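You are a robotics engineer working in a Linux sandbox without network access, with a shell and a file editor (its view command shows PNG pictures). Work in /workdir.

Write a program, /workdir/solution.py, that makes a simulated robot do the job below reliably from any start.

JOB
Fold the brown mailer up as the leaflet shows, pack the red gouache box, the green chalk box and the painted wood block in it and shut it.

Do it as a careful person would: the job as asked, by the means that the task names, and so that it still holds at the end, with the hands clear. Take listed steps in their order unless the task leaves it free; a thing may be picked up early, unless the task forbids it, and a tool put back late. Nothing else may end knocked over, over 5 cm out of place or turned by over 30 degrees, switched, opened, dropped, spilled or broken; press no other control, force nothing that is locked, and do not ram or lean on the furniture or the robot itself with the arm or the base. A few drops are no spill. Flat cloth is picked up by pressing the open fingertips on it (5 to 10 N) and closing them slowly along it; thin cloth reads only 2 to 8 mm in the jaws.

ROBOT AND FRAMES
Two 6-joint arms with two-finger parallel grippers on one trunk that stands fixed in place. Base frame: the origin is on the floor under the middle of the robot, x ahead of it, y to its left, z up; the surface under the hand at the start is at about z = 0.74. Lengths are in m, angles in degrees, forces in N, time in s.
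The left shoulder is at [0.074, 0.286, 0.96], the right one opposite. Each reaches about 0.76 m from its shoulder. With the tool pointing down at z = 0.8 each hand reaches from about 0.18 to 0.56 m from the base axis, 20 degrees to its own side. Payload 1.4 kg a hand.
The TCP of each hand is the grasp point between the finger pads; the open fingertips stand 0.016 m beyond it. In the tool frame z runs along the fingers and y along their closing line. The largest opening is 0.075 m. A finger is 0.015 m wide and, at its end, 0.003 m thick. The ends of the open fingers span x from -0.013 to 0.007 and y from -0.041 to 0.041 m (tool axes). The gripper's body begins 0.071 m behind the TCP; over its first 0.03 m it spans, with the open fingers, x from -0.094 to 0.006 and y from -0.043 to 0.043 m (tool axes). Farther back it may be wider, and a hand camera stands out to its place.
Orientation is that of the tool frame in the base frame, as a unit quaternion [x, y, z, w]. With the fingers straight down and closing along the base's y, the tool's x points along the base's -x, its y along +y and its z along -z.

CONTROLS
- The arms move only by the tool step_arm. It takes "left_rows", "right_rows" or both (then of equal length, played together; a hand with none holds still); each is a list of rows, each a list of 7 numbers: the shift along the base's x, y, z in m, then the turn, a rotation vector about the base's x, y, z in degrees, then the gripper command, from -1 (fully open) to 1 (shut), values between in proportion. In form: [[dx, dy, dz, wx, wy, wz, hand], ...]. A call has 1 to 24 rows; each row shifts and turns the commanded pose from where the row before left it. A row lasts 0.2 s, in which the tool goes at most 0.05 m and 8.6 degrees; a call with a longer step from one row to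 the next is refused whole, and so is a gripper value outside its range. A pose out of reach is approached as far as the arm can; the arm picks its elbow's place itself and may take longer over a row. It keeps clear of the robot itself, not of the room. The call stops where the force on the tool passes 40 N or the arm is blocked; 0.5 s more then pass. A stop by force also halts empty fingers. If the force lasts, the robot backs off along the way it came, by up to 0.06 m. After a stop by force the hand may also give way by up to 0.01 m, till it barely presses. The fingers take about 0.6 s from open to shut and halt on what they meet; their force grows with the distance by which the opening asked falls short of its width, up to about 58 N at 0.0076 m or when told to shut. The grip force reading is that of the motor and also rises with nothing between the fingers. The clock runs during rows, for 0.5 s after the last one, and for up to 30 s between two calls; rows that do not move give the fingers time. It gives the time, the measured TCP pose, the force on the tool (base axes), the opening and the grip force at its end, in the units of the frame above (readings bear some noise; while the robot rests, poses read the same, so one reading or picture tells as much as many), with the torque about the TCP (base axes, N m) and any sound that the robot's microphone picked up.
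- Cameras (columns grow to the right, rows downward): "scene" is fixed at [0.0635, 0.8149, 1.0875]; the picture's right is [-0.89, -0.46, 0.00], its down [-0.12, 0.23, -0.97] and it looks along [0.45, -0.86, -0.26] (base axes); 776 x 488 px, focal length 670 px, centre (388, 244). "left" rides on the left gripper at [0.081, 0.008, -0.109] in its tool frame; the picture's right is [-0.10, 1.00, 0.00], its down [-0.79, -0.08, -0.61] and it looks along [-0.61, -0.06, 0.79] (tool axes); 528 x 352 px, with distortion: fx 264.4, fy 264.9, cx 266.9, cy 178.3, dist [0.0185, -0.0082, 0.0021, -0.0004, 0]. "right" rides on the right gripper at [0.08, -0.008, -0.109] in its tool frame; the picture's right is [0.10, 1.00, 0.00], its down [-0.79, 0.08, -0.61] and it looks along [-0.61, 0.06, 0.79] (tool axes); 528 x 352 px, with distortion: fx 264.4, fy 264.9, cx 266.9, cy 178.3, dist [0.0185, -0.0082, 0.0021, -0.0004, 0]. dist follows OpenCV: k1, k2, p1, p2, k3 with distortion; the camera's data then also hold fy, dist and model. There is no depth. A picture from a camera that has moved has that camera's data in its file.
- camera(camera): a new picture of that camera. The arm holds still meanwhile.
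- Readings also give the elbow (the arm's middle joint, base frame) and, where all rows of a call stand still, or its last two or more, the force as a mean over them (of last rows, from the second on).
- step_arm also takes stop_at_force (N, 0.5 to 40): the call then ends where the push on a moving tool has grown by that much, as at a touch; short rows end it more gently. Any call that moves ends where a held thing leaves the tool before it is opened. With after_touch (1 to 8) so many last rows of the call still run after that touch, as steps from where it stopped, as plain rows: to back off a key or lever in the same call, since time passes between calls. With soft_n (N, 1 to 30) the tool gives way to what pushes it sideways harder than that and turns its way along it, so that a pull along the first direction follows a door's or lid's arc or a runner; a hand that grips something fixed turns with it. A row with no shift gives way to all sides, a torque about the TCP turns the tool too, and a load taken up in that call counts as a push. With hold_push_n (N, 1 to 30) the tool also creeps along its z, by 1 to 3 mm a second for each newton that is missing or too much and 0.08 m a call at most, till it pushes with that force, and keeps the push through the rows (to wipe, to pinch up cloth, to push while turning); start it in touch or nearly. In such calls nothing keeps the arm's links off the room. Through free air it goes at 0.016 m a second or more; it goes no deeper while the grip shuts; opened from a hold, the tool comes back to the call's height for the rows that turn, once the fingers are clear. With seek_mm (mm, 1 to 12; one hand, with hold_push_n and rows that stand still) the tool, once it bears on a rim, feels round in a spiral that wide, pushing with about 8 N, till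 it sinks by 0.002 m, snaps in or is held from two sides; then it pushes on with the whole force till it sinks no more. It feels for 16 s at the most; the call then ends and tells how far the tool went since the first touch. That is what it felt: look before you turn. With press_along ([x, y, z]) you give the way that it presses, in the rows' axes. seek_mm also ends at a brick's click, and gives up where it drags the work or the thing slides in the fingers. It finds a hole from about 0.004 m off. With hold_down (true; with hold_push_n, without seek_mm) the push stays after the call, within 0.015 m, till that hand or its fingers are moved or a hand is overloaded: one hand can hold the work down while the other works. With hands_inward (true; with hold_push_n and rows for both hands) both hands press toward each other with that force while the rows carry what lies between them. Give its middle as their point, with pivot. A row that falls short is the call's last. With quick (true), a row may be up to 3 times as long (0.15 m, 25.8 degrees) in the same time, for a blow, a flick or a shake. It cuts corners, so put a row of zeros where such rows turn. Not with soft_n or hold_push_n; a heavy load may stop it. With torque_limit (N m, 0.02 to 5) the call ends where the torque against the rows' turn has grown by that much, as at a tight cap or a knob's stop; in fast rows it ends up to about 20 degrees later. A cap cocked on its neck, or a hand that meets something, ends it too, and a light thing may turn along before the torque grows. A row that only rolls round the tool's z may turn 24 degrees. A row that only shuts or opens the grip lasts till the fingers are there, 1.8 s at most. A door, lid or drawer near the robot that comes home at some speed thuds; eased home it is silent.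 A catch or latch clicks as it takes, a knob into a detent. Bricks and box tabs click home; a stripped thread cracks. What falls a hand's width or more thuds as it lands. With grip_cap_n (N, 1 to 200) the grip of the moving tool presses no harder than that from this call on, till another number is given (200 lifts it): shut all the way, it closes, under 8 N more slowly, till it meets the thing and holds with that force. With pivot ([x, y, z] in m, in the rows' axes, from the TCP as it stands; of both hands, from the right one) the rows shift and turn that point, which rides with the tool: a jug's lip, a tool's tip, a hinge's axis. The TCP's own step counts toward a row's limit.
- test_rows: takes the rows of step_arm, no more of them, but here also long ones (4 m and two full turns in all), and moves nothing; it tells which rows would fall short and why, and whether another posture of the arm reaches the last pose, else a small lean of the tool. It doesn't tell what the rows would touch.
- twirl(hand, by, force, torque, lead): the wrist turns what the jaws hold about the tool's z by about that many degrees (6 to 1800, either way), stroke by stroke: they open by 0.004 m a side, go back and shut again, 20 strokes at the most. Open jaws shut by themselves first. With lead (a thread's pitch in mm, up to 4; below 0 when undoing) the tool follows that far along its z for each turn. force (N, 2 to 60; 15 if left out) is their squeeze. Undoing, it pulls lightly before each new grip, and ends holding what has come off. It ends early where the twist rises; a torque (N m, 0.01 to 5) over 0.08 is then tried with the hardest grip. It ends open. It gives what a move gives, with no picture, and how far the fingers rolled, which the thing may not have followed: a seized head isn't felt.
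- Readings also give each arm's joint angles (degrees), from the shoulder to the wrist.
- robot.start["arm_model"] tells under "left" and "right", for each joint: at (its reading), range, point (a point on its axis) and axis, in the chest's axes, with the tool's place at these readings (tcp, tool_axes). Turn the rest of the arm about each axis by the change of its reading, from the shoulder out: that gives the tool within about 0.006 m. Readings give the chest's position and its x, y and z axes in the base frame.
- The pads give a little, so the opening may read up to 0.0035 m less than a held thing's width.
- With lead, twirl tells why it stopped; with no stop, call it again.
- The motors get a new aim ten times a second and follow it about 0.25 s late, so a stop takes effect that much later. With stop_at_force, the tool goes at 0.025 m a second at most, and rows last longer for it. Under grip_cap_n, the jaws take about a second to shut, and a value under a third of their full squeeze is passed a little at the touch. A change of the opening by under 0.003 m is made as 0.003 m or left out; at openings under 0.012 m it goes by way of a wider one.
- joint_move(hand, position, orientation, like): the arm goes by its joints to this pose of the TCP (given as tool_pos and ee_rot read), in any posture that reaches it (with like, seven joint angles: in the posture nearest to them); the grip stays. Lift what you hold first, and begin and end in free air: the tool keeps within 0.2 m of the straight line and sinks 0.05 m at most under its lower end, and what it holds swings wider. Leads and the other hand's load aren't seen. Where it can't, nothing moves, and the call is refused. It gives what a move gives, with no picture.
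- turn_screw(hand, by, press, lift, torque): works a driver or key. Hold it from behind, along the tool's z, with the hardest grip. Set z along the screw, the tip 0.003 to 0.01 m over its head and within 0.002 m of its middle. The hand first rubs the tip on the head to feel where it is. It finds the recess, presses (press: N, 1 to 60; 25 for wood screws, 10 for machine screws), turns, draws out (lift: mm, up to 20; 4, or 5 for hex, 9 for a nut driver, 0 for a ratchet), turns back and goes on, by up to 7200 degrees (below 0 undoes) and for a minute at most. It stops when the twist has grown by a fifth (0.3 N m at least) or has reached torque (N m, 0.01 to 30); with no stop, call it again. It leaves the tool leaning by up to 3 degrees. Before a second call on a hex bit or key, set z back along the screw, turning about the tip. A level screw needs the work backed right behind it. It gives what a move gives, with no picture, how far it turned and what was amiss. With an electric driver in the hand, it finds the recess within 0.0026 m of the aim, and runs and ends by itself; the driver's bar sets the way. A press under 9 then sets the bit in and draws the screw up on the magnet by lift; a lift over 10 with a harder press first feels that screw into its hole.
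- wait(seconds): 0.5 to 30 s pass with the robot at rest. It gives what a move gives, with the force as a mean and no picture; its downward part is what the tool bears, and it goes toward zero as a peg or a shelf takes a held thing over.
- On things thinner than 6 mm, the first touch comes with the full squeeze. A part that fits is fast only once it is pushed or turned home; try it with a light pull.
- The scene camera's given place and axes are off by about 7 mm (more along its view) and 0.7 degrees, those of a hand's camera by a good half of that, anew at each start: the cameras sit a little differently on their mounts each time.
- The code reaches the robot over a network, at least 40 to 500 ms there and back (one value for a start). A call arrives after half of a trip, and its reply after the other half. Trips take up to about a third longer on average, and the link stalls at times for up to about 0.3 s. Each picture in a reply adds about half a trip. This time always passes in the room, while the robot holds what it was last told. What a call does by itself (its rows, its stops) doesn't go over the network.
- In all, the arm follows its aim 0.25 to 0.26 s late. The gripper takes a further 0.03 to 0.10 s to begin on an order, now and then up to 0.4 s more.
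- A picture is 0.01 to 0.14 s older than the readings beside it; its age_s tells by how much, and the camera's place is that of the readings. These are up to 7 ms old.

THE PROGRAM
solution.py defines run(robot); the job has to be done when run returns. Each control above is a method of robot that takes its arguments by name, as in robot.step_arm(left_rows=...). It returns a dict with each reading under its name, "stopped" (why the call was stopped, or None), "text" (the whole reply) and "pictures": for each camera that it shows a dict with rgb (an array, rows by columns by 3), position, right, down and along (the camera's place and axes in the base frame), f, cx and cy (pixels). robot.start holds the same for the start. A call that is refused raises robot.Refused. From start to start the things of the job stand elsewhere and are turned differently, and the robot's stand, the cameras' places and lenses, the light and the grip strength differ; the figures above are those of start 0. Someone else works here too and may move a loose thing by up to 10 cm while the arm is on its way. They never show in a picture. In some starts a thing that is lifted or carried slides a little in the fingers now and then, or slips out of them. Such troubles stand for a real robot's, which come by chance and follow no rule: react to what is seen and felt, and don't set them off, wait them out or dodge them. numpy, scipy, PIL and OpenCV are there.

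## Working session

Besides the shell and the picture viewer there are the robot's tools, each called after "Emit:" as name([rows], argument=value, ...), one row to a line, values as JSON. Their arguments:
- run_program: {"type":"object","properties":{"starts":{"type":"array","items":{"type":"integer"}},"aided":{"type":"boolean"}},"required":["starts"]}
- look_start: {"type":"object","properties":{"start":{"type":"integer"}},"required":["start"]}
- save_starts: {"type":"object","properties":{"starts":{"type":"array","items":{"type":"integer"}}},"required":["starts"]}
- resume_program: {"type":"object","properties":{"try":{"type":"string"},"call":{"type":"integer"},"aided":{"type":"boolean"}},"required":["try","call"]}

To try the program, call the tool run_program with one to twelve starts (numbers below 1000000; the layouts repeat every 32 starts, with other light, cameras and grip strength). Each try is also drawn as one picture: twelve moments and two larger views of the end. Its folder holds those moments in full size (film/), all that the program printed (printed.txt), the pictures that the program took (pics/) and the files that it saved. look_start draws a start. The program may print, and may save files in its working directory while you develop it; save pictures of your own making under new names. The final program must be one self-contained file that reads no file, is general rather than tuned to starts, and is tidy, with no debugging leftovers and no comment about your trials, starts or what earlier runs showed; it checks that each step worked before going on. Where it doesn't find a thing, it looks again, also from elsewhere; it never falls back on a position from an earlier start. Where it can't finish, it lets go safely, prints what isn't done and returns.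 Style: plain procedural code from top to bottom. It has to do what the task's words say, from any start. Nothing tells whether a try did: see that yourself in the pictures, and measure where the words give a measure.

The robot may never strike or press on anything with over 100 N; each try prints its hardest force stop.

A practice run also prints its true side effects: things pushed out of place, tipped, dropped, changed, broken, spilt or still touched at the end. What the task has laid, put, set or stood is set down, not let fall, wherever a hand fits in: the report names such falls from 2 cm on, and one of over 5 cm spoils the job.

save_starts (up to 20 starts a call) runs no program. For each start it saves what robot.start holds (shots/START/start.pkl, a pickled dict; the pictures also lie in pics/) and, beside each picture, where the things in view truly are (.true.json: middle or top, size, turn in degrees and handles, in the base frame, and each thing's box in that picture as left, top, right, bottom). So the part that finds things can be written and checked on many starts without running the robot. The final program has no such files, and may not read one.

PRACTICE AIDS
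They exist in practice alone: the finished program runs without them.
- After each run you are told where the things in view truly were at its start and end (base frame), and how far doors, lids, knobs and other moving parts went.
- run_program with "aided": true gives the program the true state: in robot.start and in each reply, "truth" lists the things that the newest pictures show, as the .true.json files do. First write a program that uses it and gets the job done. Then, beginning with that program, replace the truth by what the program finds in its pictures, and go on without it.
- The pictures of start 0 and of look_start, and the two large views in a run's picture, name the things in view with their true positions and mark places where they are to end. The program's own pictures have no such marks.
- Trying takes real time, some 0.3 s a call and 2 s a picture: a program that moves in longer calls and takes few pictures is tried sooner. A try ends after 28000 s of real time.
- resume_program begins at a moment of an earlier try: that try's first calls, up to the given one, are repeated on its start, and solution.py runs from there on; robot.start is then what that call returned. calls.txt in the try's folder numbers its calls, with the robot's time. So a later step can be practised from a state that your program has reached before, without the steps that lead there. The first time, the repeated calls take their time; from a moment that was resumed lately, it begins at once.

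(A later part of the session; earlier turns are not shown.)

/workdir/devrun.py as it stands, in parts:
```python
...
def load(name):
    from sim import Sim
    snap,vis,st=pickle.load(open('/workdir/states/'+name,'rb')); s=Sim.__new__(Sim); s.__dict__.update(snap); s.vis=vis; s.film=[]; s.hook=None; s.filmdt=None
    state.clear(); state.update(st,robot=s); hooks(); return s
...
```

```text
truly, at the end (base frame, m): brown mailer right wall top middle [0.381, -0.094, 0.81], turned to 93.2 degrees (shut 90.0, open 0.0); brown mailer left wall top middle [0.402, 0.081, 0.811], turned to 84.5 degrees (shut 90.0, open 0.0); brown mailer right outer wall middle [0.381, -0.097, 0.776], turned to 89.6 degrees (shut 90.0, open 0.0); brown mailer right lid wing middle [0.384, -0.082, 0.783], turned to 98.2 degrees (shut 90.0, open 0.0); brown mailer left front ear middle [0.37, 0.084, 0.775], turned to 89.5 degrees (shut 90.0, open 0.0); brown mailer left outer wall middle [0.402, 0.084, 0.776], turned to 89.6 degrees (shut 90.0, open 0.0); brown mailer left inner wall middle [0.401, 0.077, 0.777], turned to 94.9 degrees (shut 90.0, open 0.0); brown mailer left lid wing middle [0.402, 0.069, 0.783], turned to 98.0 degrees (shut 90.0, open 0.0); brown mailer lid middle [0.392, -0.007, 0.808], turned to 91.3 degrees (shut 90.0, open 0.0); brown mailer front wall middle [0.335, 0.0, 0.776], turned to 89.3 degrees (shut 90.0, open 0.0); brown mailer back wall middle [0.447, -0.013, 0.776], turned to 91.1 degrees (shut 90.0, open 0.0); yellow cloth middle [0.627, -0.575, 0.761], its own corners [[0.569, -0.55, 0.741], [0.599, -0.66, 0.741], [0.658, -0.665, 0.741], [0.722, -0.463, 0.741]], 27% lying open; blue t-shirt middle [0.631, 0.588, 0.772], its own corners (two of the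 hem, then the upper outer ends) [[0.636, 0.509, 0.741], [0.627, 0.581, 0.741], [0.729, 0.637, 0.741], [0.554, 0.533, 0.741]], the middle of its top edge [0.653, 0.672, 0.745], 21% lying open
truly, parts that move: brown mailer left back ear turns from 90 (shut) to 0 (open) degrees: 0 at the start, -13.8 to 157.2 on the way, 89.5 at the end; brown mailer left outer wall turns from 90 (shut) to 0 (open) degrees: -0 at the start, -0 to 92.8 on the way, 89.6 at the end; brown mailer left wall top turns from 90 (shut) to 0 (open) degrees: -0 at the start, -1.1 to 85.9 on the way, 84.5 at the end; brown mailer left inner wall turns from 90 (shut) to 0 (open) degrees: -0 at the start, -0 to 125.8 on the way, 94.9 at the end; brown mailer left lid wing turns from 90 (shut) to 0 (open) degrees: 0 at the start, -3.2 to 172 on the way, 98 at the end; brown mailer back wall turns from 90 (shut) to 0 (open) degrees: -0 at the start, -0 to 141.7 on the way, 91.1 at the end; brown mailer left front ear turns from 90 (shut) to 0 (open) degrees: -0 at the start, -5.4 to 171.1 on the way, 89.5 at the end; brown mailer lid turns from 90 (shut) to 0 (open) degrees: -0 at the start, -1.5 to 91.4 on the way, 91.3 at the end

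start 63: the program ran to its end; ended at 986 s after 434 calls; force stops 0; side effects: none; picture: runs/063_start63/film.png
truly, at the start (base frame, m): brown mailer middle [0.461, 0.073, 0.741], turned -55.0 degrees; red gouache box middle [0.364, -0.3, 0.748], turned -88.0 degrees; brown mailer inside top [0.464, 0.076, 0.743], turned -55.0 degrees; green chalk box middle [0.507, -0.37, 0.748], turned 71.0 degrees; painted wood block middle [0.383, 0.357, 0.748], turned -168.0 degrees; brown mailer left wall top middle [0.367, 0.207, 0.741], turned to 0.0 degrees (shut 90.0, open 0.0); brown mailer left outer wall middle [0.389, 0.176, 0.741], turned to -0.0 degrees (shut 90.0, open 0.0); brown mailer left inner wall middle [0.346, 0.238, 0.741], turned to 0.0 degrees (shut 90.0, open 0.0); brown mailer left front ear middle [0.323, 0.115, 0.741], turned to -0.0 degrees (shut 90.0, open 0.0); brown mailer left back ear middle [0.47, 0.217, 0.741], turned to 0.0 degrees (shut 90.0, open 0.0); brown mailer front wall middle [0.386, 0.022, 0.741], turned to 0.0 degrees (shut 90.0, open 0.0); brown mailer back wall middle [0.535, 0.126, 0.741], turned to -0.0 degrees (shut 90.0, open 0.0); brown mailer left lid wing middle [0.548, 0.263, 0.741], turned to 0.0 degrees (shut 90.0, open 0.0); brown mailer right front ear middle [0.451, -0.07, 0.741], turned to -0.0 degrees (shut 90.0, open 0.0); brown mailer lid middle [0.609, 0.177, 0.741], turned to -0.0 degrees (shut 90.0, open 0.0); brown mailer right outer wall middle [0.532, -0.03, 0.741], turned to -0.0 degrees (shut 90.0, open 0.0)
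truly, at the end (base frame, m): brown mailer right wall top middle [0.394, -0.09, 0.81], turned to 93.0 degrees (shut 90.0, open 0.0); brown mailer left wall top middle [0.4, 0.085, 0.811], turned to 84.3 degrees (shut 90.0, open 0.0); brown mailer right outer wall middle [0.394, -0.094, 0.776], turned to 89.6 degrees (shut 90.0, open 0.0); brown mailer right front ear middle [0.363, -0.089, 0.775], turned to 89.5 degrees (shut 90.0, open 0.0); brown mailer right inner wall middle [0.394, -0.087, 0.776], turned to 86.4 degrees (shut 90.0, open 0.0); brown mailer left front ear middle [0.368, 0.086, 0.775], turned to 89.5 degrees (shut 90.0, open 0.0); brown mailer left outer wall middle [0.4, 0.088, 0.776], turned to 89.6 degrees (shut 90.0, open 0.0); brown mailer right lid wing middle [0.396, -0.079, 0.783], turned to 98.3 degrees (shut 90.0, open 0.0); brown mailer left inner wall middle [0.4, 0.081, 0.777], turned to 95.1 degrees (shut 90.0, open 0.0); brown mailer left lid wing middle [0.401, 0.073, 0.783], turned to 97.0 degrees (shut 90.0, open 0.0); brown mailer lid middle [0.398, -0.003, 0.808], turned to 91.5 degrees (shut 90.0, open 0.0); brown mailer front wall middle [0.34, -0.001, 0.776], turned to 89.4 degrees (shut 90.0, open 0.0); brown mailer back wall middle [0.453, -0.005, 0.776], turned to 90.9 degrees (shut 90.0, open 0.0); yellow cloth middle [0.627, -0.575, 0.761], its own corners [[0.569, -0.55, 0.741], [0.599, -0.66, 0.741], [0.658, -0.665, 0.741], [0.722, -0.463, 0.741]], 27% lying open; blue t-shirt middle [0.631, 0.588, 0.772], its own corners (two of the hem, then the upper outer ends) [[0.636, 0.509, 0.741], [0.627, 0.581, 0.741], [0.729, 0.637, 0.741], [0.554, 0.533, 0.741]], the middle of its top edge [0.653, 0.672, 0.745], 21% lying open
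truly, parts that move: brown mailer left wall top turns from 90 (shut) to 0 (open) degrees: 0 at the start, -1.6 to 85.6 on the way, 84.3 at the end; brown mailer left outer wall turns from 90 (shut) to 0 (open) degrees: -0 at the start, -0.1 to 90.8 on the way, 89.6 at the end; brown mailer left inner wall turns from 90 (shut) to 0 (open) degrees: 0 at the start, 0 to 126 on the way, 95.1 at the end; brown mailer left front ear turns from 90 (shut) to 0 (open) degrees: -0 at the start, -5 to 172 on the way, 89.5 at the end; brown mailer left back ear turns from 90 (shut) to 0 (open) degrees: 0 at the start, -0.7 to 147.6 on the way, 89.5 at the end; brown mailer front wall turns from 90 (shut) to 0 (open) degrees: 0 at the start, 0 to 137.4 on the way, 89.4 at the end; brown mailer back wall turns from 90 (shut) to 0 (open) degrees: -0 at the start, -0 to 141.6 on the way, 90.9 at the end; brown mailer left lid wing turns from 90 (shut) to 0 (open) degrees: 0 at the start, -2.9 to 172 on the way, 97 at the end

start 64: the program ran to its end; ended at 985 s after 458 calls; force stops 0; side effects: none; picture: runs/063_start64/film.png
truly, at the start (base frame, m): brown mailer middle [0.508, -0.066, 0.741], turned 19.0 degrees; red gouache box middle [0.404, -0.341, 0.748], turned 2.0 degrees; brown mailer inside top [0.507, -0.062, 0.743], turned 19.0 degrees; green chalk box middle [0.543, -0.325, 0.748], turned -10.0 degrees; painted wood block middle [0.441, 0.316, 0.748], turned -42.0 degrees; brown mailer left lid wing middle [0.349, 0.07, 0.741], turned to 0.0 degrees (shut 90.0, open 0.0); brown mailer left front ear middle [0.431, -0.188, 0.741], turned to -0.0 degrees (shut 90.0, open 0.0); brown mailer tuck flap middle [0.42, 0.185, 0.741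], turned to -0.0 degrees (shut 90.0, open 0.0); brown mailer lid middle [0.448, 0.104, 0.741], turned to -0.0 degrees (shut 90.0, open 0.0); brown mailer left back ear middle [0.372, -0.018, 0.741], turned to 0.0 degrees (shut 90.0, open 0.0); brown mailer left inner wall middle [0.319, -0.132, 0.741], turned to 0.0 degrees (shut 90.0, open 0.0); brown mailer left wall top middle [0.354, -0.12, 0.741], turned to 0.0 degrees (shut 90.0, open 0.0); brown mailer left outer wall middle [0.389, -0.107, 0.741], turned to -0.0 degrees (shut 90.0, open 0.0); brown mailer back wall middle [0.478, 0.02, 0.741], turned to -0.0 degrees (shut 90.0, open 0.0); brown mailer front wall middle [0.538, -0.152, 0.741], turned to 0.0 degrees (shut 90.0, open 0.0); brown mailer right lid wing middle [0.548, 0.139, 0.741], turned to 0.0 degrees (shut 90.0, open 0.0)
truly, at the end (base frame, m): brown mailer right wall top middle [0.384, -0.087, 0.81], turned to 92.8 degrees (shut 90.0, open 0.0); brown mailer left wall top middle [0.397, 0.088, 0.81], turned to 92.8 degrees (shut 90.0, open 0.0); brown mailer right outer wall middle [0.384, -0.09, 0.776], turned to 89.6 degrees (shut 90.0, open 0.0); brown mailer left outer wall middle [0.397, 0.091, 0.776], turned to 89.6 degrees (shut 90.0, open 0.0); brown mailer right lid wing middle [0.386, -0.076, 0.783], turned to 97.2 degrees (shut 90.0, open 0.0); brown mailer left inner wall middle [0.397, 0.084, 0.776], turned to 86.6 degrees (shut 90.0, open 0.0); brown mailer left lid wing middle [0.398, 0.076, 0.783], turned to 98.3 degrees (shut 90.0, open 0.0); brown mailer lid middle [0.391, 0.001, 0.808], turned to 91.5 degrees (shut 90.0, open 0.0); brown mailer front wall middle [0.334, 0.005, 0.776], turned to 89.4 degrees (shut 90.0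, open 0.0); brown mailer back wall middle [0.446, -0.004, 0.776], turned to 90.9 degrees (shut 90.0, open 0.0)
truly, parts that move: brown mailer left lid wing turns from 90 (shut) to 0 (open) degrees: 0 at the start, 0 to 172 on the way, 98.3 at the end; brown mailer left front ear turns from 90 (shut) to 0 (open) degrees: -0 at the start, -11.9 to 166.7 on the way, 89.5 at the end; brown mailer tuck flap turns from 90 (shut) to 0 (open) degrees: -0 at the start, -11.4 to 126.3 on the way, 88.1 at the end; brown mailer lid turns from 90 (shut) to 0 (open) degrees: -0 at the start, -1.5 to 91.5 on the way, 91.5 at the end; brown mailer left back ear turns from 90 (shut) to 0 (open) degrees: 0 at the start, -4.5 to 158.1 on the way, 89.5 at the end; brown mailer left inner wall turns from 90 (shut) to 0 (open) degrees: 0 at the start, 0 to 133.4 on the way, 86.6 at the end; brown mailer left wall top turns from 90 (shut) to 0 (open) degrees: 0 at the start, -1.7 to 94 on the way, 92.8 at the end; brown mailer left outer wall turns from 90 (shut) to 0 (open) degrees: -0 at the start, -0.2 to 93.5 on the way, 89.6 at the end

start 65: the program ran to its end; ended at 1064 s after 491 calls; force stops 7, the hardest at 47 N; side effects: none; picture: runs/063_start65/film.png
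truly, at the start (base frame, m): brown mailer middle [0.453, 0.125, 0.741], turned -34.0 degrees; red gouache box middle [0.32, -0.252, 0.748], turned 90.0 degrees; brown mailer inside top [0.455, 0.128, 0.743], turned -34.0 degrees; green chalk box middle [0.551, -0.225, 0.748], turned 44.0 degrees; painted wood block middle [0.412, 0.461, 0.748], turned 126.0 degrees; brown mailer left wall top middle [0.317, 0.215, 0.741], turned to 0.0 degrees (shut 90.0, open 0.0); brown mailer left front ear middle [0.31, 0.112, 0.741], turned to -0.0 degrees (shut 90.0, open 0.0); brown mailer left inner wall middle [0.286, 0.236, 0.741], turned to 0.0 degrees (shut 90.0, open 0.0); brown mailer left outer wall middle [0.349, 0.194, 0.741], turned to -0.0 degrees (shut 90.0, open 0.0); brown mailer front wall middle [0.403, 0.049, 0.741], turned to 0.0 degrees (shut 90.0, open 0.0); brown mailer right front ear middle [0.497, -0.012, 0.741], turned to -0.0 degrees (shut 90.0, open 0.0); brown mailer left back ear middle [0.409, 0.262, 0.741], turned to 0.0 degrees (shut 90.0, open 0.0); brown mailer back wall middle [0.504, 0.201, 0.741], turned to -0.0 degrees (shut 90.0, open 0.0); brown mailer left lid wing middle [0.466, 0.333, 0.741], turned to 0.0 degrees (shut 90.0, open 0.0); brown mailer right outer wall middle [0.558, 0.055, 0.741], turned to -0.0 degrees (shut 90.0, open 0.0); brown mailer right wall top middle [0.589, 0.034, 0.741], turned to 0.0 degrees (shut 90.0, open 0.0)
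truly, at the end (base frame, m): brown mailer left wall top middle [0.401, 0.095, 0.811], turned to 85.2 degrees (shut 90.0, open 0.0); brown mailer right wall top middle [0.388, -0.08, 0.81], turned to 91.2 degrees (shut 90.0, open 0.0); brown mailer left front ear middle [0.369, 0.097, 0.775], turned to 89.5 degrees (shut 90.0, open 0.0); brown mailer left outer wall middle [0.401, 0.098, 0.776], turned to 89.6 degrees (shut 90.0, open 0.0); brown mailer left inner wall middle [0.4, 0.091, 0.777], turned to 94.2 degrees (shut 90.0, open 0.0); brown mailer left lid wing middle [0.402, 0.083, 0.783], turned to 97.3 degrees (shut 90.0, open 0.0); brown mailer right outer wall middle [0.388, -0.083, 0.776], turned to 89.6 degrees (shut 90.0, open 0.0); brown mailer right inner wall middle [0.389, -0.076, 0.776], turned to 88.2 degrees (shut 90.0, open 0.0); brown mailer right lid wing middle [0.391, -0.069, 0.783], turned to 97.3 degrees (shut 90.0, open 0.0); brown mailer lid middle [0.395, 0.007, 0.808], turned to 91.5 degrees (shut 90.0, open 0.0); brown mailer front wall middle [0.338, 0.011, 0.776], turned to 89.4 degrees (shut 90.0, open 0.0); brown mailer back wall middle [0.45, 0.004, 0.776], turned to 90.9 degrees (shut 90.0, open 0.0); yellow cloth middle [0.627, -0.475, 0.761], its own corners [[0.569, -0.45, 0.741], [0.599, -0.56, 0.741], [0.658, -0.565, 0.741], [0.722, -0.363, 0.741]], 27% lying open
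truly, parts that move: brown mailer left wall top turns from 90 (shut) to 0 (open) degrees: 0 at the start, 0 to 86.4 on the way, 85.2 at the end; brown mailer left front ear turns from 90 (shut) to 0 (open) degrees: -0 at the start, -3.8 to 172 on the way, 89.5 at the end; brown mailer left inner wall turns from 90 (shut) to 0 (open) degrees: 0 at the start, 0 to 125.3 on the way, 94.2 at the end; brown mailer left outer wall turns from 90 (shut) to 0 (open) degrees: -0 at the start, -0.1 to 92.8 on the way, 89.6 at the end; brown mailer front wall turns from 90 (shut) to 0 (open) degrees: 0 at the start, 0 to 136.6 on the way, 89.4 at the end; brown mailer right front ear turns from 90 (shut) to 0 (open) degrees: -0 at the start, -3.8 to 171 on the way, 89.5 at the end; brown mailer left back ear turns from 90 (shut) to 0 (open) degrees: 0 at the start, -12.9 to 157.8 on the way, 89.5 at the end; brown mailer back wall turns from 90 (shut) to 0 (open) degrees: -0 at the start, -0 to 141.3 on the way, 90.9 at the end

start 66: the program ran to its end; ended at 1085 s after 499 calls; force stops 0; side effects: none; picture: runs/063_start66/film.png
truly, at the start (base frame, m): brown mailer middle [0.364, -0.041, 0.741], turned -94.0 degrees; red gouache box middle [0.329, -0.324, 0.748], turned 178.0 degrees; brown mailer inside top [0.368, -0.041, 0.743], turned -94.0 degrees; green chalk box middle [0.488, -0.299, 0.748], turned 14.0 degrees; painted wood block middle [0.483, 0.386, 0.748], turned -164.0 degrees; brown mailer right inner wall middle [0.35, -0.241, 0.741], turned to 0.0 degrees (shut 90.0, open 0.0); brown mailer right wall top middle [0.352, -0.204, 0.741], turned to 0.0 degrees (shut 90.0, open 0.0); brown mailer left front ear middle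 [0.282, 0.078, 0.741], turned to -0.0 degrees (shut 90.0, open 0.0); brown mailer left outer wall middle [0.373, 0.084, 0.741], turned to -0.0 degrees (shut 90.0, open 0.0); brown mailer left wall top middle [0.375, 0.122, 0.741], turned to 0.0 degrees (shut 90.0, open 0.0); brown mailer right outer wall middle [0.355, -0.166, 0.741], turned to -0.0 degrees (shut 90.0, open 0.0); brown mailer left inner wall middle [0.378, 0.159, 0.741], turned to 0.0 degrees (shut 90.0, open 0.0); brown mailer right front ear middle [0.267, -0.147, 0.741], turned to -0.0 degrees (shut 90.0, open 0.0); brown mailer right back ear middle [0.445, -0.159, 0.741], turned to 0.0 degrees (shut 90.0, open 0.0); brown mailer front wall middle [0.273, -0.034, 0.741], turned to 0.0 degrees (shut 90.0, open 0.0); brown mailer left back ear middle [0.461, 0.065, 0.741], turned to 0.0 degrees (shut 90.0, open 0.0)
truly, at the end (base frame, m): brown mailer right wall top middle [0.4, -0.091, 0.81], turned to 93.1 degrees (shut 90.0, open 0.0); brown mailer left wall top middle [0.408, 0.084, 0.811], turned to 84.2 degrees (shut 90.0, open 0.0); brown mailer right outer wall middle [0.4, -0.095, 0.776], turned to 89.6 degrees (shut 90.0, open 0.0); brown mailer left front ear middle [0.376, 0.085, 0.775], turned to 89.5 degrees (shut 90.0, open 0.0); brown mailer left outer wall middle [0.408, 0.087, 0.776], turned to 89.6 degrees (shut 90.0, open 0.0); brown mailer right lid wing middle [0.402, -0.079, 0.783], turned to 98.8 degrees (shut 90.0, open 0.0); brown mailer left inner wall middle [0.408, 0.08, 0.777], turned to 95.2 degrees (shut 90.0, open 0.0); brown mailer left lid wing middle [0.409, 0.073, 0.783], turned to 97.2 degrees (shut 90.0, open 0.0); brown mailer lid middle [0.404, -0.004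, 0.808], turned to 91.4 degrees (shut 90.0, open 0.0); brown mailer front wall middle [0.347, -0.001, 0.776], turned to 89.4 degrees (shut 90.0, open 0.0); brown mailer back wall middle [0.46, -0.006, 0.776], turned to 91.0 degrees (shut 90.0, open 0.0); yellow cloth middle [0.627, -0.525, 0.761], its own corners [[0.569, -0.5, 0.741], [0.599, -0.61, 0.741], [0.658, -0.615, 0.741], [0.722, -0.413, 0.741]], 27% lying open
truly, parts that move: brown mailer right inner wall turns from 90 (shut) to 0 (open) degrees: 0 at the start, 0 to 133.7 on the way, 86.3 at the end; brown mailer right wall top turns from 90 (shut) to 0 (open) degrees: 0 at the start, -1.7 to 93.4 on the way, 93.1 at the end; brown mailer left front ear turns from 90 (shut) to 0 (open) degrees: -0 at the start, -10.9 to 167.8 on the way, 89.5 at the end; brown mailer left outer wall turns from 90 (shut) to 0 (open) degrees: -0 at the start, -0 to 91.9 on the way, 89.6 at the end; brown mailer left wall top turns from 90 (shut) to 0 (open) degrees: 0 at the start, -1.6 to 85.4 on the way, 84.2 at the end; brown mailer right outer wall turns from 90 (shut) to 0 (open) degrees: -0 at the start, -0 to 90.4 on the way, 89.6 at the end; brown mailer left inner wall turns from 90 (shut) to 0 (open) degrees: 0 at the start, 0 to 125.6 on the way, 95.2 at the end; brown mailer right front ear turns from 90 (shut) to 0 (open) degrees: -0 at the start, -3.5 to 171.5 on the way, 89.5 at the end

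start 67: the program ran to its end; ended at 1241 s after 522 calls; force stops 0; side effects: none; picture: runs/063_start67/film.png
truly, at the start (base frame, m): brown mailer middle [0.425, 0.114, 0.741], turned -86.0 degrees; red gouache box middle [0.364, -0.321, 0.748], turned -19.0 degrees; brown mailer inside top [0.429, 0.114, 0.743], turned -86.0 degrees; green chalk box middle [0.501, -0.307, 0.748], turned -179.0 degrees; painted wood block middle [0.466, 0.424, 0.748], turned 102.0 degrees; brown mailer left front ear middle [0.328, 0.221, 0.741], turned to -0.0 degrees (shut 90.0, open 0.0); brown mailer front wall middle [0.334, 0.108, 0.741], turned to 0.0 degrees (shut 90.0, open 0.0); brown mailer left outer wall middle [0.417, 0.239, 0.741], turned to -0.0 degrees (shut 90.0, open 0.0); brown mailer left wall top middle [0.414, 0.277, 0.741], turned to 0.0 degrees (shut 90.0, open 0.0); brown mailer left inner wall middle [0.412, 0.314, 0.741], turned to 0.0 degrees (shut 90.0, open 0.0); brown mailer left back ear middle [0.507, 0.232, 0.741], turned to 0.0 degrees (shut 90.0, open 0.0); brown mailer back wall middle [0.516, 0.12, 0.741], turned to -0.0 degrees (shut 90.0, open 0.0); brown mailer right front ear middle [0.343, -0.004, 0.741], turned to -0.0 degrees (shut 90.0, open 0.0); brown mailer right outer wall middle [0.433, -0.011, 0.741], turned to -0.0 degrees (shut 90.0, open 0.0); brown mailer right back ear middle [0.522, 0.007, 0.741], turned to 0.0 degrees (shut 90.0, open 0.0); brown mailer right wall top middle [0.435, -0.049, 0.741], turned to 0.0 degrees (shut 90.0, open 0.0)
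truly, at the end (base frame, m): brown mailer left wall top middle [0.396, 0.088, 0.81], turned to 93.4 degrees (shut 90.0, open 0.0); brown mailer right wall top middle [0.383, -0.087, 0.81], turned to 93.0 degrees (shut 90.0, open 0.0); brown mailer left front ear middle [0.364, 0.09, 0.775], turned to 89.5 degrees (shut 90.0, open 0.0); brown mailer left outer wall middle [0.396, 0.091, 0.776], turned to 89.6 degrees (shut 90.0, open 0.0); brown mailer right outer wall middle [0.382, -0.09, 0.776], turned to 89.6 degrees (shut 90.0, open 0.0); brown mailer left inner wall middle [0.395, 0.084, 0.776], turned to 86.0 degrees (shut 90.0, open 0.0); brown mailer right inner wall middle [0.383, -0.083, 0.776], turned to 86.4 degrees (shut 90.0, open 0.0); brown mailer left lid wing middle [0.396, 0.076, 0.783], turned to 98.6 degrees (shut 90.0, open 0.0); brown mailer right lid wing middle [0.385, -0.075, 0.783], turned to 98.3 degrees (shut 90.0, open 0.0); brown mailer lid middle [0.389, 0.0, 0.808], turned to 91.3 degrees (shut 90.0, open 0.0); brown mailer front wall middle [0.332, 0.005, 0.776], turned to 89.3 degrees (shut 90.0, open 0.0); brown mailer tuck flap middle [0.335, 0.004, 0.775], turned to 88.3 degrees (shut 90.0, open 0.0); brown mailer back wall middle [0.445, -0.004, 0.776], turned to 91.1 degrees (shut 90.0, open 0.0); yellow cloth middle [0.627, -0.525, 0.761], its own corners [[0.569, -0.5, 0.741], [0.599, -0.61, 0.741], [0.658, -0.615, 0.741], [0.722, -0.413, 0.741]], 27% lying open
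truly, parts that move: brown mailer left front ear turns from 90 (shut) to 0 (open) degrees: -0 at the start, -3.1 to 172 on the way, 89.5 at the end; brown mailer front wall turns from 90 (shut) to 0 (open) degrees: 0 at the start, 0 to 136.2 on the way, 89.3 at the end; brown mailer left outer wall turns from 90 (shut) to 0 (open) degrees: -0 at the start, -0.1 to 92.3 on the way, 89.6 at the end; brown mailer left wall top turns from 90 (shut) to 0 (open) degrees: 0 at the start, -1.5 to 94.8 on the way, 93.4 at the end; brown mailer left inner wall turns from 90 (shut) to 0 (open) degrees: 0 at the start, 0 to 125.2 on the way, 86 at the end; brown mailer left back ear turns from 90 (shut) to 0 (open) degrees: 0 at the start, -1.5 to 159.9 on the way, 89.5 at the end; brown mailer back wall turns from 90 (shut) to 0 (open) degrees: -0 at the start, -0 to 142.3 on the way, 91.1 at the end; brown mailer right front ear turns from 90 (shut) to 0 (open) degrees: -0 at the start, -3.1 to 168.9 on the way, 89.5 at the end

start 68: the program ran to its end; ended at 997 s after 442 calls; force stops 0; side effects: none; picture: runs/063_start68/film.png
truly, at the start (base frame, m): brown mailer middle [0.315, 0.148, 0.741], turned -84.0 degrees; red gouache box middle [0.335, -0.217, 0.748], turned 47.0 degrees; brown mailer inside top [0.319, 0.148, 0.743], turned -84.0 degrees; green chalk box middle [0.448, -0.181, 0.748], turned -73.0 degrees; painted wood block middle [0.286, 0.496, 0.748], turned -58.0 degrees; brown mailer left outer wall middle [0.302, 0.272, 0.741], turned to -0.0 degrees (shut 90.0, open 0.0); brown mailer left wall top middle [0.297, 0.31, 0.741], turned to 0.0 degrees (shut 90.0, open 0.0); brown mailer left back ear middle [0.392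, 0.269, 0.741], turned to 0.0 degrees (shut 90.0, open 0.0); brown mailer right wall top middle [0.333, -0.015, 0.741], turned to 0.0 degrees (shut 90.0, open 0.0); brown mailer right inner wall middle [0.337, -0.052, 0.741], turned to 0.0 degrees (shut 90.0, open 0.0); brown mailer right front ear middle [0.238, 0.026, 0.741], turned to -0.0 degrees (shut 90.0, open 0.0); brown mailer right outer wall middle [0.329, 0.023, 0.741], turned to -0.0 degrees (shut 90.0, open 0.0); brown mailer left inner wall middle [0.293, 0.347, 0.741], turned to 0.0 degrees (shut 90.0, open 0.0); brown mailer left front ear middle [0.214, 0.25, 0.741], turned to -0.0 degrees (shut 90.0, open 0.0); brown mailer back wall middle [0.406, 0.157, 0.741], turned to -0.0 degrees (shut 90.0, open 0.0); brown mailer left lid wing middle [0.483, 0.272, 0.741], turned to 0.0 degrees (shut 90.0, open 0.0)
truly, at the end (base frame, m): brown mailer left wall top middle [0.4, 0.093, 0.811], turned to 85.5 degrees (shut 90.0, open 0.0); brown mailer right wall top middle [0.39, -0.082, 0.81], turned to 93.0 degrees (shut 90.0, open 0.0); brown mailer left front ear middle [0.369, 0.095, 0.775], turned to 89.5 degrees (shut 90.0, open 0.0); brown mailer left outer wall middle [0.401, 0.096, 0.776], turned to 89.6 degrees (shut 90.0, open 0.0); brown mailer left inner wall middle [0.4, 0.089, 0.777], turned to 93.9 degrees (shut 90.0, open 0.0); brown mailer right outer wall middle [0.39, -0.086, 0.776], turned to 89.6 degrees (shut 90.0, open 0.0); brown mailer left lid wing middle [0.401, 0.081, 0.783], turned to 97.8 degrees (shut 90.0, open 0.0); yellow cloth middle [0.527, -0.425, 0.761], its own corners [[0.469, -0.4, 0.741], [0.499, -0.51, 0.741], [0.558, -0.515, 0.741], [0.622, -0.313, 0.741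]], 27% lying open; brown mailer right inner wall middle [0.391, -0.079, 0.776], turned to 86.4 degrees (shut 90.0, open 0.0); brown mailer right lid wing middle [0.393, -0.071, 0.783], turned to 97.7 degrees (shut 90.0, open 0.0); brown mailer lid middle [0.396, 0.005, 0.808], turned to 91.4 degrees (shut 90.0, open 0.0); brown mailer front wall middle [0.339, 0.008, 0.776], turned to 89.3 degrees (shut 90.0, open 0.0); brown mailer back wall middle [0.451, 0.002, 0.776], turned to 91.1 degrees (shut 90.0, open 0.0)
truly, parts that move: brown mailer left outer wall turns from 90 (shut) to 0 (open) degrees: -0 at the start, -0 to 93.3 on the way, 89.6 at the end; brown mailer left wall top turns from 90 (shut) to 0 (open) degrees: 0 at the start, -1.1 to 86.8 on the way, 85.5 at the end; brown mailer left back ear turns from 90 (shut) to 0 (open) degrees: 0 at the start, -2.8 to 164.7 on the way, 89.5 at the end; brown mailer right wall top turns from 90 (shut) to 0 (open) degrees: 0 at the start, -1 to 94 on the way, 93 at the end; brown mailer right inner wall turns from 90 (shut) to 0 (open) degrees: 0 at the start, 0 to 135.8 on the way, 86.4 at the end; brown mailer right front ear turns from 90 (shut) to 0 (open) degrees: -0 at the start, -4.4 to 169.4 on the way, 89.5 at the end; brown mailer right outer wall turns from 90 (shut) to 0 (open) degrees: -0 at the start, -0 to 90.4 on the way, 89.6 at the end; brown mailer left inner wall turns from 90 (shut) to 0 (open) degrees: 0 at the start, 0 to 133.3 on the way, 93.9 at the end
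```

```bash
cd /workdir; cat > summ <<'E'
#!/bin/bash
# summ run : one line per start + troubles
for d in runs/$1_start*; do echo "${d#runs/}: $(grep MARK $d/printed.txt | tail -1 | cut -c1-40) looks/job: $(grep -v '^$' $d/printed.txt | awk '/^== /{if(j)printf "%s=%d ",j,n; j=$2;n=0} / (look|seen) /{n++} END{printf "%s=%d",j,n}')"; grep -E "Trying|Trouble|WRONG|Error" $d/printed.txt | sed 's/^ */      /' | cut -c1-${W:-130}; done
E
chmod +x summ; ./summ 063; grep -v '^$' runs/063_start57/printed.txt | cut -c1-200
```

```text
063_start57: MARK failed call 52 real 97 looks/job: =0
      raise Trouble('a move was cut short: ' + reason)
      motion.Trouble: a move was cut short: chest axes: [[1.0, 0.0, 0.0], [0.0, 1.0, 0.0], [0.0, 0.0, 1.0]]
063_start58: MARK shut call 411 real 1305 looks/job: turn=4 edge=1 back=1 front=1 box=1 ears+1=1 ears-1=1 side+1=3 side-1=4 red=2 gre=1 pai=1 tuck=2 wing+1=1 wing-1=1 shut=2
063_start59: MARK shut call 544 real 1746 looks/job: turn=3 edge=1 back=1 front=1 box=1 ears+1=2 ears-1=1 side+1=5 side-1=8 red=1 gre=1 pai=1 tuck=2 wing+1=1 wing-1=1 shut=2
      agree 743/1 outer-1 91/90 inner-1 84/100 err[-3.5  3.2 -1.1]  WRONG inner-1
      agree 759/1 outer-1 90/90 inner-1 84/100 err[-2.8  3.3 -1. ]  WRONG inner-1
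      agree 1025/1 wing+1 78/97 err[-4.3  1.6 -1.2]  WRONG wing+1
      agree 983/1 lid 96/91 tuck 114/88 err[-4.5  1.3 -1.3]  WRONG tuck
063_start60: MARK shut call 431 real 1430 looks/job: turn=5 edge=1 back=1 front=1 box=1 ears+1=1 ears-1=2 side+1=3 side-1=4 red=1 gre=1 pai=1 tuck=2 wing+1=1 wing-1=1 shut=2
      agree 1041/1 lid 96/91 tuck 120/89 err[2.5 1.6 1.1]  WRONG tuck
063_start61: MARK shut call 427 real 1400 looks/job: turn=3 edge=1 back=1 front=1 box=1 ears+1=1 ears-1=1 side+1=4 side-1=3 red=2 gre=1 pai=1 tuck=2 wing+1=1 wing-1=1 shut=2
      agree 818/1 outer+1 89/90 inner+1 12/86 err[-0.2 -0.3  0.6]  WRONG inner+1
      agree 1042/1 lid 96/92 tuck 114/88 err[-0.7 -0.9  0.8]  WRONG tuck
063_start62: MARK shut call 426 real 1428 looks/job: turn=2 edge=1 back=1 front=1 box=1 ears+1=1 ears-1=1 side+1=5 side-1=3 red=1 gre=1 pai=1 tuck=2 wing+1=1 wing-1=1 shut=2
      Trying again: a move was cut short: stopped in row 7 (left hand): the force on the tool passed its limit at 46 N (the readin
      agree 796/1 outer-1 92/90 inner-1 78/97 err[5.2 0.2 0.5]  WRONG inner-1
      agree 1095/1 lid 120/91 tuck 96/88 err[ 3.7 -0.6  0.4]  WRONG lid
063_start63: MARK shut call 425 real 1378 looks/job: turn=6 edge=1 back=1 front=1 box=1 ears+1=1 ears-1=1 side+1=3 side-1=3 red=1 gre=1 pai=1 tuck=2 wing+1=1 wing-1=1 shut=2
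      agree 807/1 outer-1 91/90 inner-1 84/99 err[-0.  -0.4 -0.6]  WRONG inner-1
      agree 1068/1 wing-1 114/97 err[-0.5 -1.3  0.4]  WRONG wing-1
063_start64: MARK shut call 449 real 1422 looks/job: turn=3 edge=1 back=1 front=1 box=1 ears+1=2 ears-1=1 side+1=3 side-1=4 red=1 gre=1 pai=1 tuck=2 wing+1=1 wing-1=1 shut=2
      agree 904/1 wing-1 78/98 err[-3.7  3.2  0.8]  WRONG wing-1
      agree 1078/1 wing+1 114/97 err[-4.9  1.9  0.3]  WRONG wing+1
063_start65: MARK shut call 482 real 1572 looks/job: turn=4 edge=1 back=1 front=1 box=1 ears+1=1 ears-1=1 side+1=5 side-1=4 red=1 gre=1 pai=1 tuck=2 wing+1=1 wing-1=1 shut=2
      Trying again: a move was cut short: stopped in row 6 (left hand): the force on the tool passed its limit at 42 N (the readin
      agree 841/1 outer-1 94/90 inner-1 78/97 err[-0.3  0.  -0.6]  WRONG inner-1
063_start66: MARK shut call 490 real 1584 looks/job: turn=5 edge=1 back=1 front=1 box=1 ears+1=2 ears-1=1 side+1=4 side-1=4 red=1 gre=1 pai=1 tuck=2 wing+1=1 wing-1=1 shut=2
      agree 1054/1 lid 96/91 tuck 108/88 err[-1.9  2.1 -0.2]  WRONG tuck
063_start67: MARK shut call 513 real 1774 looks/job: turn=5 edge=1 back=1 front=1 box=1 ears+1=1 ears-1=1 side+1=7 side-1=3 red=2 gre=1 pai=1 tuck=3 wing+1=1 wing-1=1 shut=2
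      agree 1046/1 lid 96/91 tuck 108/88 err[-0.3 -1.  -0.1]  WRONG tuck
063_start68: MARK shut call 433 real 1415 looks/job: turn=5 edge=1 back=1 front=1 box=1 ears+1=1 ears-1=1 side+1=3 side-1=4 red=1 gre=1 pai=1 tuck=2 wing+1=1 wing-1=2 shut=2
      agree 805/1 outer+1 89/90 inner+1 12/86 err[ 2.7 -3.2 -0.4]  WRONG inner+1
      agree 818/1 outer+1 89/90 inner+1 12/86 err[ 2.7 -3.2 -0.3]  WRONG inner+1
      agree 1057/1 lid 96/91 tuck 120/88 err[ 2.8 -2.6 -0.5]  WRONG tuck
 30  42 survey box(5,-2,-1)
MARK survey call 30 real 51
         edge 180.0 far 726.0 lid hand -1 box [ 400.   105.4 -126.3] red 0.70 [-9.  -5.3  0.2] gre 1.09 [-8.5  0.5  0.2] pai 0.92 [-6.   2.6 -0.5]
 52  94 STOP chest axes: [[1.0, 0.0, 0.0], [0.0, 1.0, 0.0], [0.0, 0.0, 1.0]]
ey'); clear_work_area(); mark('cleared')
                                            ~~~~~~~~~~~~~~~^^
  File "/workdir/steps.py", line 243, in clear_work_area
    put_aside(item, *pick_up(item))
                     ~~~~~~~^^^^^^
  File "/workdir/steps.py", line 169, in pick_up
    move(hand, *rise(hand, 55), over_item(open_table, heading / 2, 15, 110, OPEN), over_item(pose, heading, pitch, 55, OPEN, 20), dict(rows=2))
    ~~~~^^^^^^^^^^^^^^^^^^^^^^^^^^^^^^^^^^^^^^^^^^^^^^^^^^^^^^^^^^^^^^^^^^^^^^^^^^^^^^^^^^^^^^^^^^^^^^^^^^^^^^^^^^^^^^^^^^^^^^^^^^^^^^^^^^^^^^^
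  File "/workdir/motion.py", line 241, in move
    move_both({hand: keys}, **options)
    ~~~~~~~~~^^^^^^^^^^^^^^^^^^^^^^^^^
  File "/workdir/motion.py", line 224, in move_both
    raise Trouble('a move was cut short: ' + reason)
motion.Trouble: a move was cut short: chest axes: [[1.0, 0.0, 0.0], [0.0, 1.0, 0.0], [0.0, 0.0, 1.0]]
MARK failed call 52 real 97
```

```bash
cd /workdir && tail -25 runs/063_start57/calls.txt | cut -c1-220; ls runs/063_start57 runs/063_start57/pics | head -80 | tr '\n' ' '; python3 - <<'E'
import pickle
n,st=pickle.load(open('/workdir/runs/063_start57/failed.pkl','rb')); print(st['reply']['text'][:1500]); print(st['items'])
E
```

```text
28 42.2 s step_arm
29 42.8 s camera
30 43.4 s camera
31 49.2 s step_arm
32 49.8 s camera
33 50.5 s camera
34 54.2 s step_arm
35 54.7 s camera
36 55.3 s camera
37 59.4 s step_arm
38 65.3 s step_arm
39 66.8 s step_arm
40 67.2 s camera
41 69.4 s step_arm
42 73.0 s step_arm
43 73.5 s camera
44 74.3 s camera
45 77.9 s step_arm
46 78.3 s camera
47 79.2 s camera
48 84.7 s step_arm
49 85.3 s camera
50 86.0 s camera
51 90.1 s step_arm
52 94.2 s step_arm
runs/063_start57: calls.txt failed.pkl film film.png map.png pics printed.txt solution.py survey.pkl  runs/063_start57/pics: 000_left.json 000_left.png 000_right.json 000_right.png 000_scene.json 000_scene.png 002_left.json 002_left.png 003_right.json 003_right.png 006_left.json 006_left.png 007_right.json 007_right.png 009_left.json 009_left.png 011_right.json 011_right.png 013_left.json 013_left.png 014_right.json 014_right.png 017_left.json 017_left.png 018_right.json 018_right.png 021_left.json 021_left.png 022_right.json 022_right.png 025_left.json 025_left.png 026_right.json 026_right.png 028_left.json 028_left.png 029_right.json 029_right.png 032_left.json 032_left.png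 033_right.json 033_right.png 036_left.json 036_left.png 037_right.json 037_right.png 040_left.json 040_left.png 041_right.json 041_right.png 044_left.json 044_left.png 045_right.json 045_right.png 051_right.json 051_right.png 055_left.json 055_left.png 056_right.json 056_right.png 058_left.json 058_left.png 060_right.json 060_right.png 063_left.json 063_left.png 064_right.json 064_right.png time: 94.2
left_tool_pos: [0.3515, 0.31, 0.9569]
left_ee_rot: [-0.007, 0.984, -0.099, 0.146]
left_contact_force: [1.7, 0.8, 0.5]
left_moment: [0.04, 0.07, -0.02]
left_finger_gap: 0.0751
left_gripper_force: 0.1
left_joint angles: [-8.7, -0.3, 0.0, 110.3, 54.7, 76.5, -6.2]
left_elbow: [0.0779, 0.3029, 1.2239]
right_tool_pos: [0.2262, -0.2164, 0.8165]
right_ee_rot: [-0.628, 0.759, 0.104, 0.136]
right_contact_force: [2.4, 0.2, -0.5]
right_moment: [-0.06, 0.04, 0.06]
right_finger_gap: 0.0747
right_gripper_force: 0.0
right_joint angles: [23.4, -12.4, 0.0, 154.9, 25.5, 74.2, -54.2]
right_elbow: [0.026, -0.315, 1.218]
right hand out of reach, approached as far as the arm can: row 15 (row 15: the arm would meet the robot's body; short by 0.006 m and 1.0 degrees)
right joints allow a turn about the tool's z of: [150.0, 0.0]
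chest position: [0.0001, -0.0001, 0.96]
chest axes: [[1.0, 0.0, 0.0], [0.0, 1.0, 0.0], [0.0, 0.0, 1.0]]
{'red gouache box': array([ 227.6495625 , -188.69666184,   78.13405761]), 'green chalk box': array([ 483.52342781, -269.50932914,  108.19323126]), 'painted wood block': array([371.01319897, 399.62933791, 166.47774435])}
```

View /workdir/runs/063_start57/film.png

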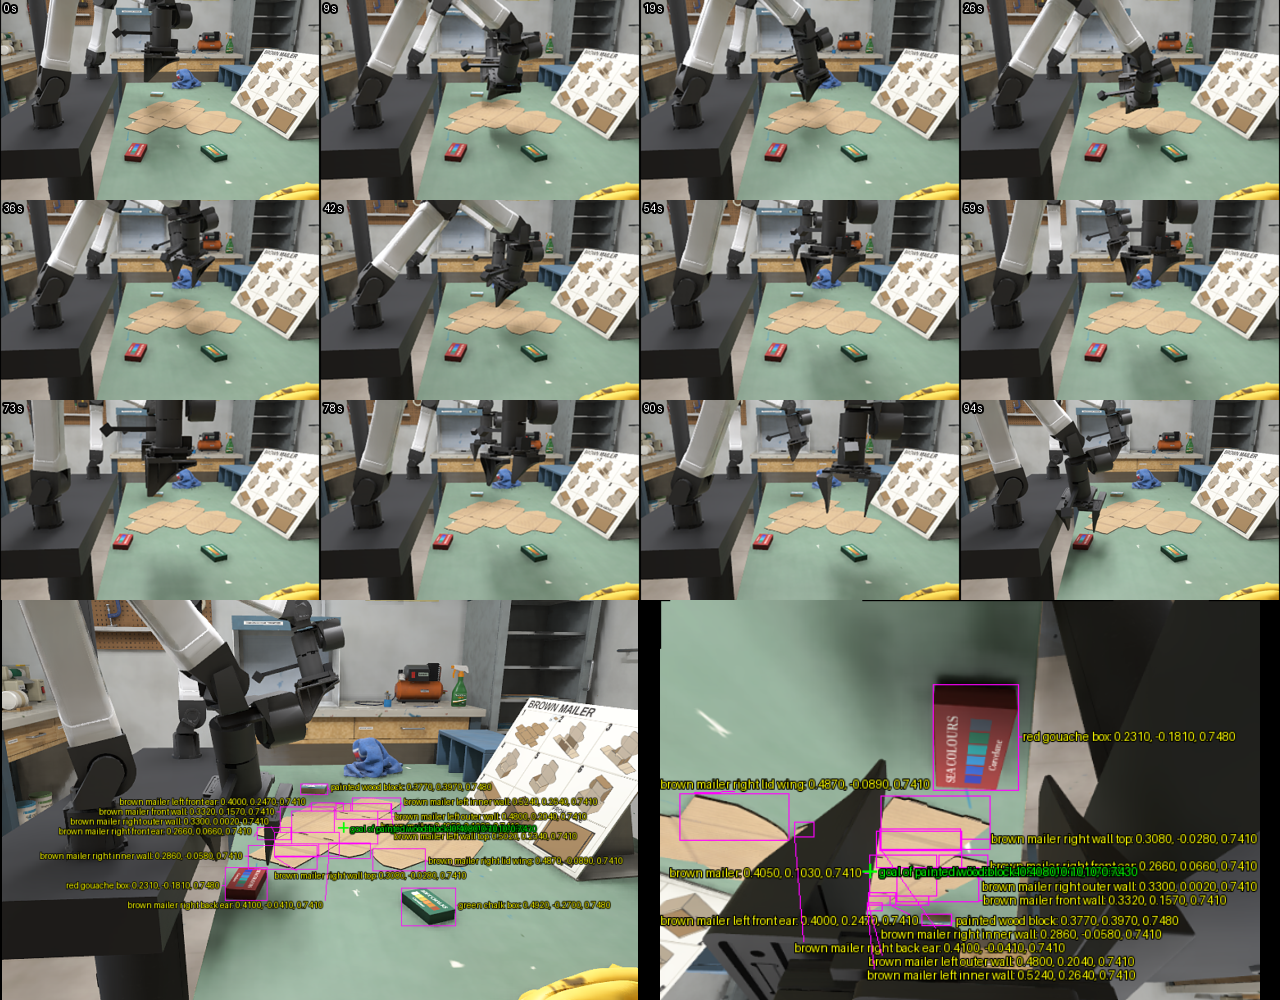

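```bash
cd /workdir && cat > mv1.py <<'E'
import glob,pickle,re,numpy as np
np.set_printoptions(precision=0,suppress=True)
for d in sorted(glob.glob('runs/06[23]_start*')):
    n=int(d.split('start')[1])%32
    import json
    T={}
    for f in glob.glob('shots/%d/**/*.true.json'%n,recursive=True):
        j=json.load(open(f)); j=j if isinstance(j,list) else j.get('things',j)
        for t in j: T[t['name']]=np.array([t['centre'][0]*1000,t['centre'][1]*1000])
    o=d[5:]+':'; seen=set()
    for f in sorted(glob.glob(d+'/item*.pics')):
        p,item,t,st=pickle.load(open(f,'rb'))
        o+=' %s@%s'%(item[0],f[-8:-5])+('' if item in seen or t is None else '(%.0f)'%np.hypot(*(t[:2]-T[item]))); seen.add(item)
    print(o)
E
python3 mv1.py; for s in 58 59 60 61 62 63 64 65 66 67 68; do echo -n "S$s: "; grep -v '^$' runs/063_start$s/printed.txt | awk '/^== (side|edge|back)/{printf " %s:",$2} / top /{m=$0; sub(/.* g[0-9]+/,"",m); sub(/box.*/,"",m); gsub(/ /,"",m); printf " L(%s)",m} / in  /{n=0;printf " scoop"} / gather /{n=0;printf " gather"} / crest /{n++} /click/{printf "(click)"} / left  /{if(n)printf "[%d]",n;n=0} /STOP.*force/{printf " FORCE"}'; echo; done
```

```text
S58:  edge: L(F=48) back: L(T=53) side+1: L(lI=7) L(lI=62lt=13) scoop(click)[2] side-1: L(rI=56rt=13) scoop FORCE(click)[2]
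S59:  edge: L(F=19) L(F=84) L(F=86) back: L(T=13) L(T=72) side+1: L(lt=-2lI=15B=77) L(lI=60lt=12lO=5) scoop(click)[8] side-1: L() L() L() L() L() L() L() L() L() L() L(rI=10) L(rI=56rt=15rO=5) scoop(click)[2]
S60:  edge: L(F=18) L(F=74) back: L(T=20) L(T=77) side+1: L(lt=-2lI=7) L(lI=63lt=13) scoop(click)[3] side-1: L(rI=55rt=13) scoop(click)[2]
S61:  edge: L(F=13) L(F=71) back: L(T=19) L(T=82) L(T=88) side+1: L() L() L(lI=2) L(lI=16) L(lI=64lt=13lO=3) scoop(click)[10] side-1: L(rI=17) scoop(click)[2]
S62:  edge: L(F=21) L(F=76) back: L(T=21) L(T=76) side+1: L(lI=56lt=14) scoop FORCE FORCE gather FORCE FORCE FORCE(click)[6] side-1: L(rI=54rt=14) scoop(click)[2]
S63:  edge: L(F=14) L(F=69) back: L(T=14) L(T=74) side+1: L(lfe=84) L(lt=-2lI=8) L(lI=61lt=13) scoop(click)[8] side-1: L(rI=58rt=13) scoop(click)[2]
S64:  edge: L(F=12) L(F=67) back: L(T=14) L(T=72) side+1: L(lI=18B=75) L(lI=59lt=13lO=6) scoop(click)[2] side-1: L(rt=-2rI=8) L(rI=56rt=14) scoop(click)[2]
S65:  edge: L(F=12) L(F=71) back: L(T=19) L(T=79) L(T=90) side+1: L(lfe=91) L(lI=56lt=13) scoop FORCE FORCE FORCE FORCE gather FORCE FORCE FORCE(click)[6] side-1: L(rt=-2rI=10) L(rI=67rt=12rO=2) scoop(click)[2]
S66:  edge: L(F=14) L(F=72) back: L(T=17) L(T=78) L(T=90) side+1: L(lt=-2lI=7) L(lI=64lt=13) scoop[12] gather(click)[2] side-1: L(rt=-2rI=9) L(rI=65rt=13) scoop(click)[2]
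S67:  edge: L(F=11) L(F=68) back: L(T=14) L(T=78) side+1: L(lI=10) L(lI=68lt=12) scoop[12] gather[1] gather(click)[2] side-1: L() L(rI=7) L(rI=63rt=13) scoop(click)[2]
S68:  edge: L(F=18) L(F=76) back: L(T=22) L(T=78) side+1: L(lI=51lt=14) scoop(click)[5] side-1: L(rI=57rt=13) scoop(click)[2]Traceback (most recent call last):
  File "/workdir/mv1.py", line 9, in <module>
    for t in j: T[t['name']]=np.array([t['centre'][0]*1000,t['centre'][1]*1000])
                                       ~^^^^^^^^^^
KeyError: 'centre'
```

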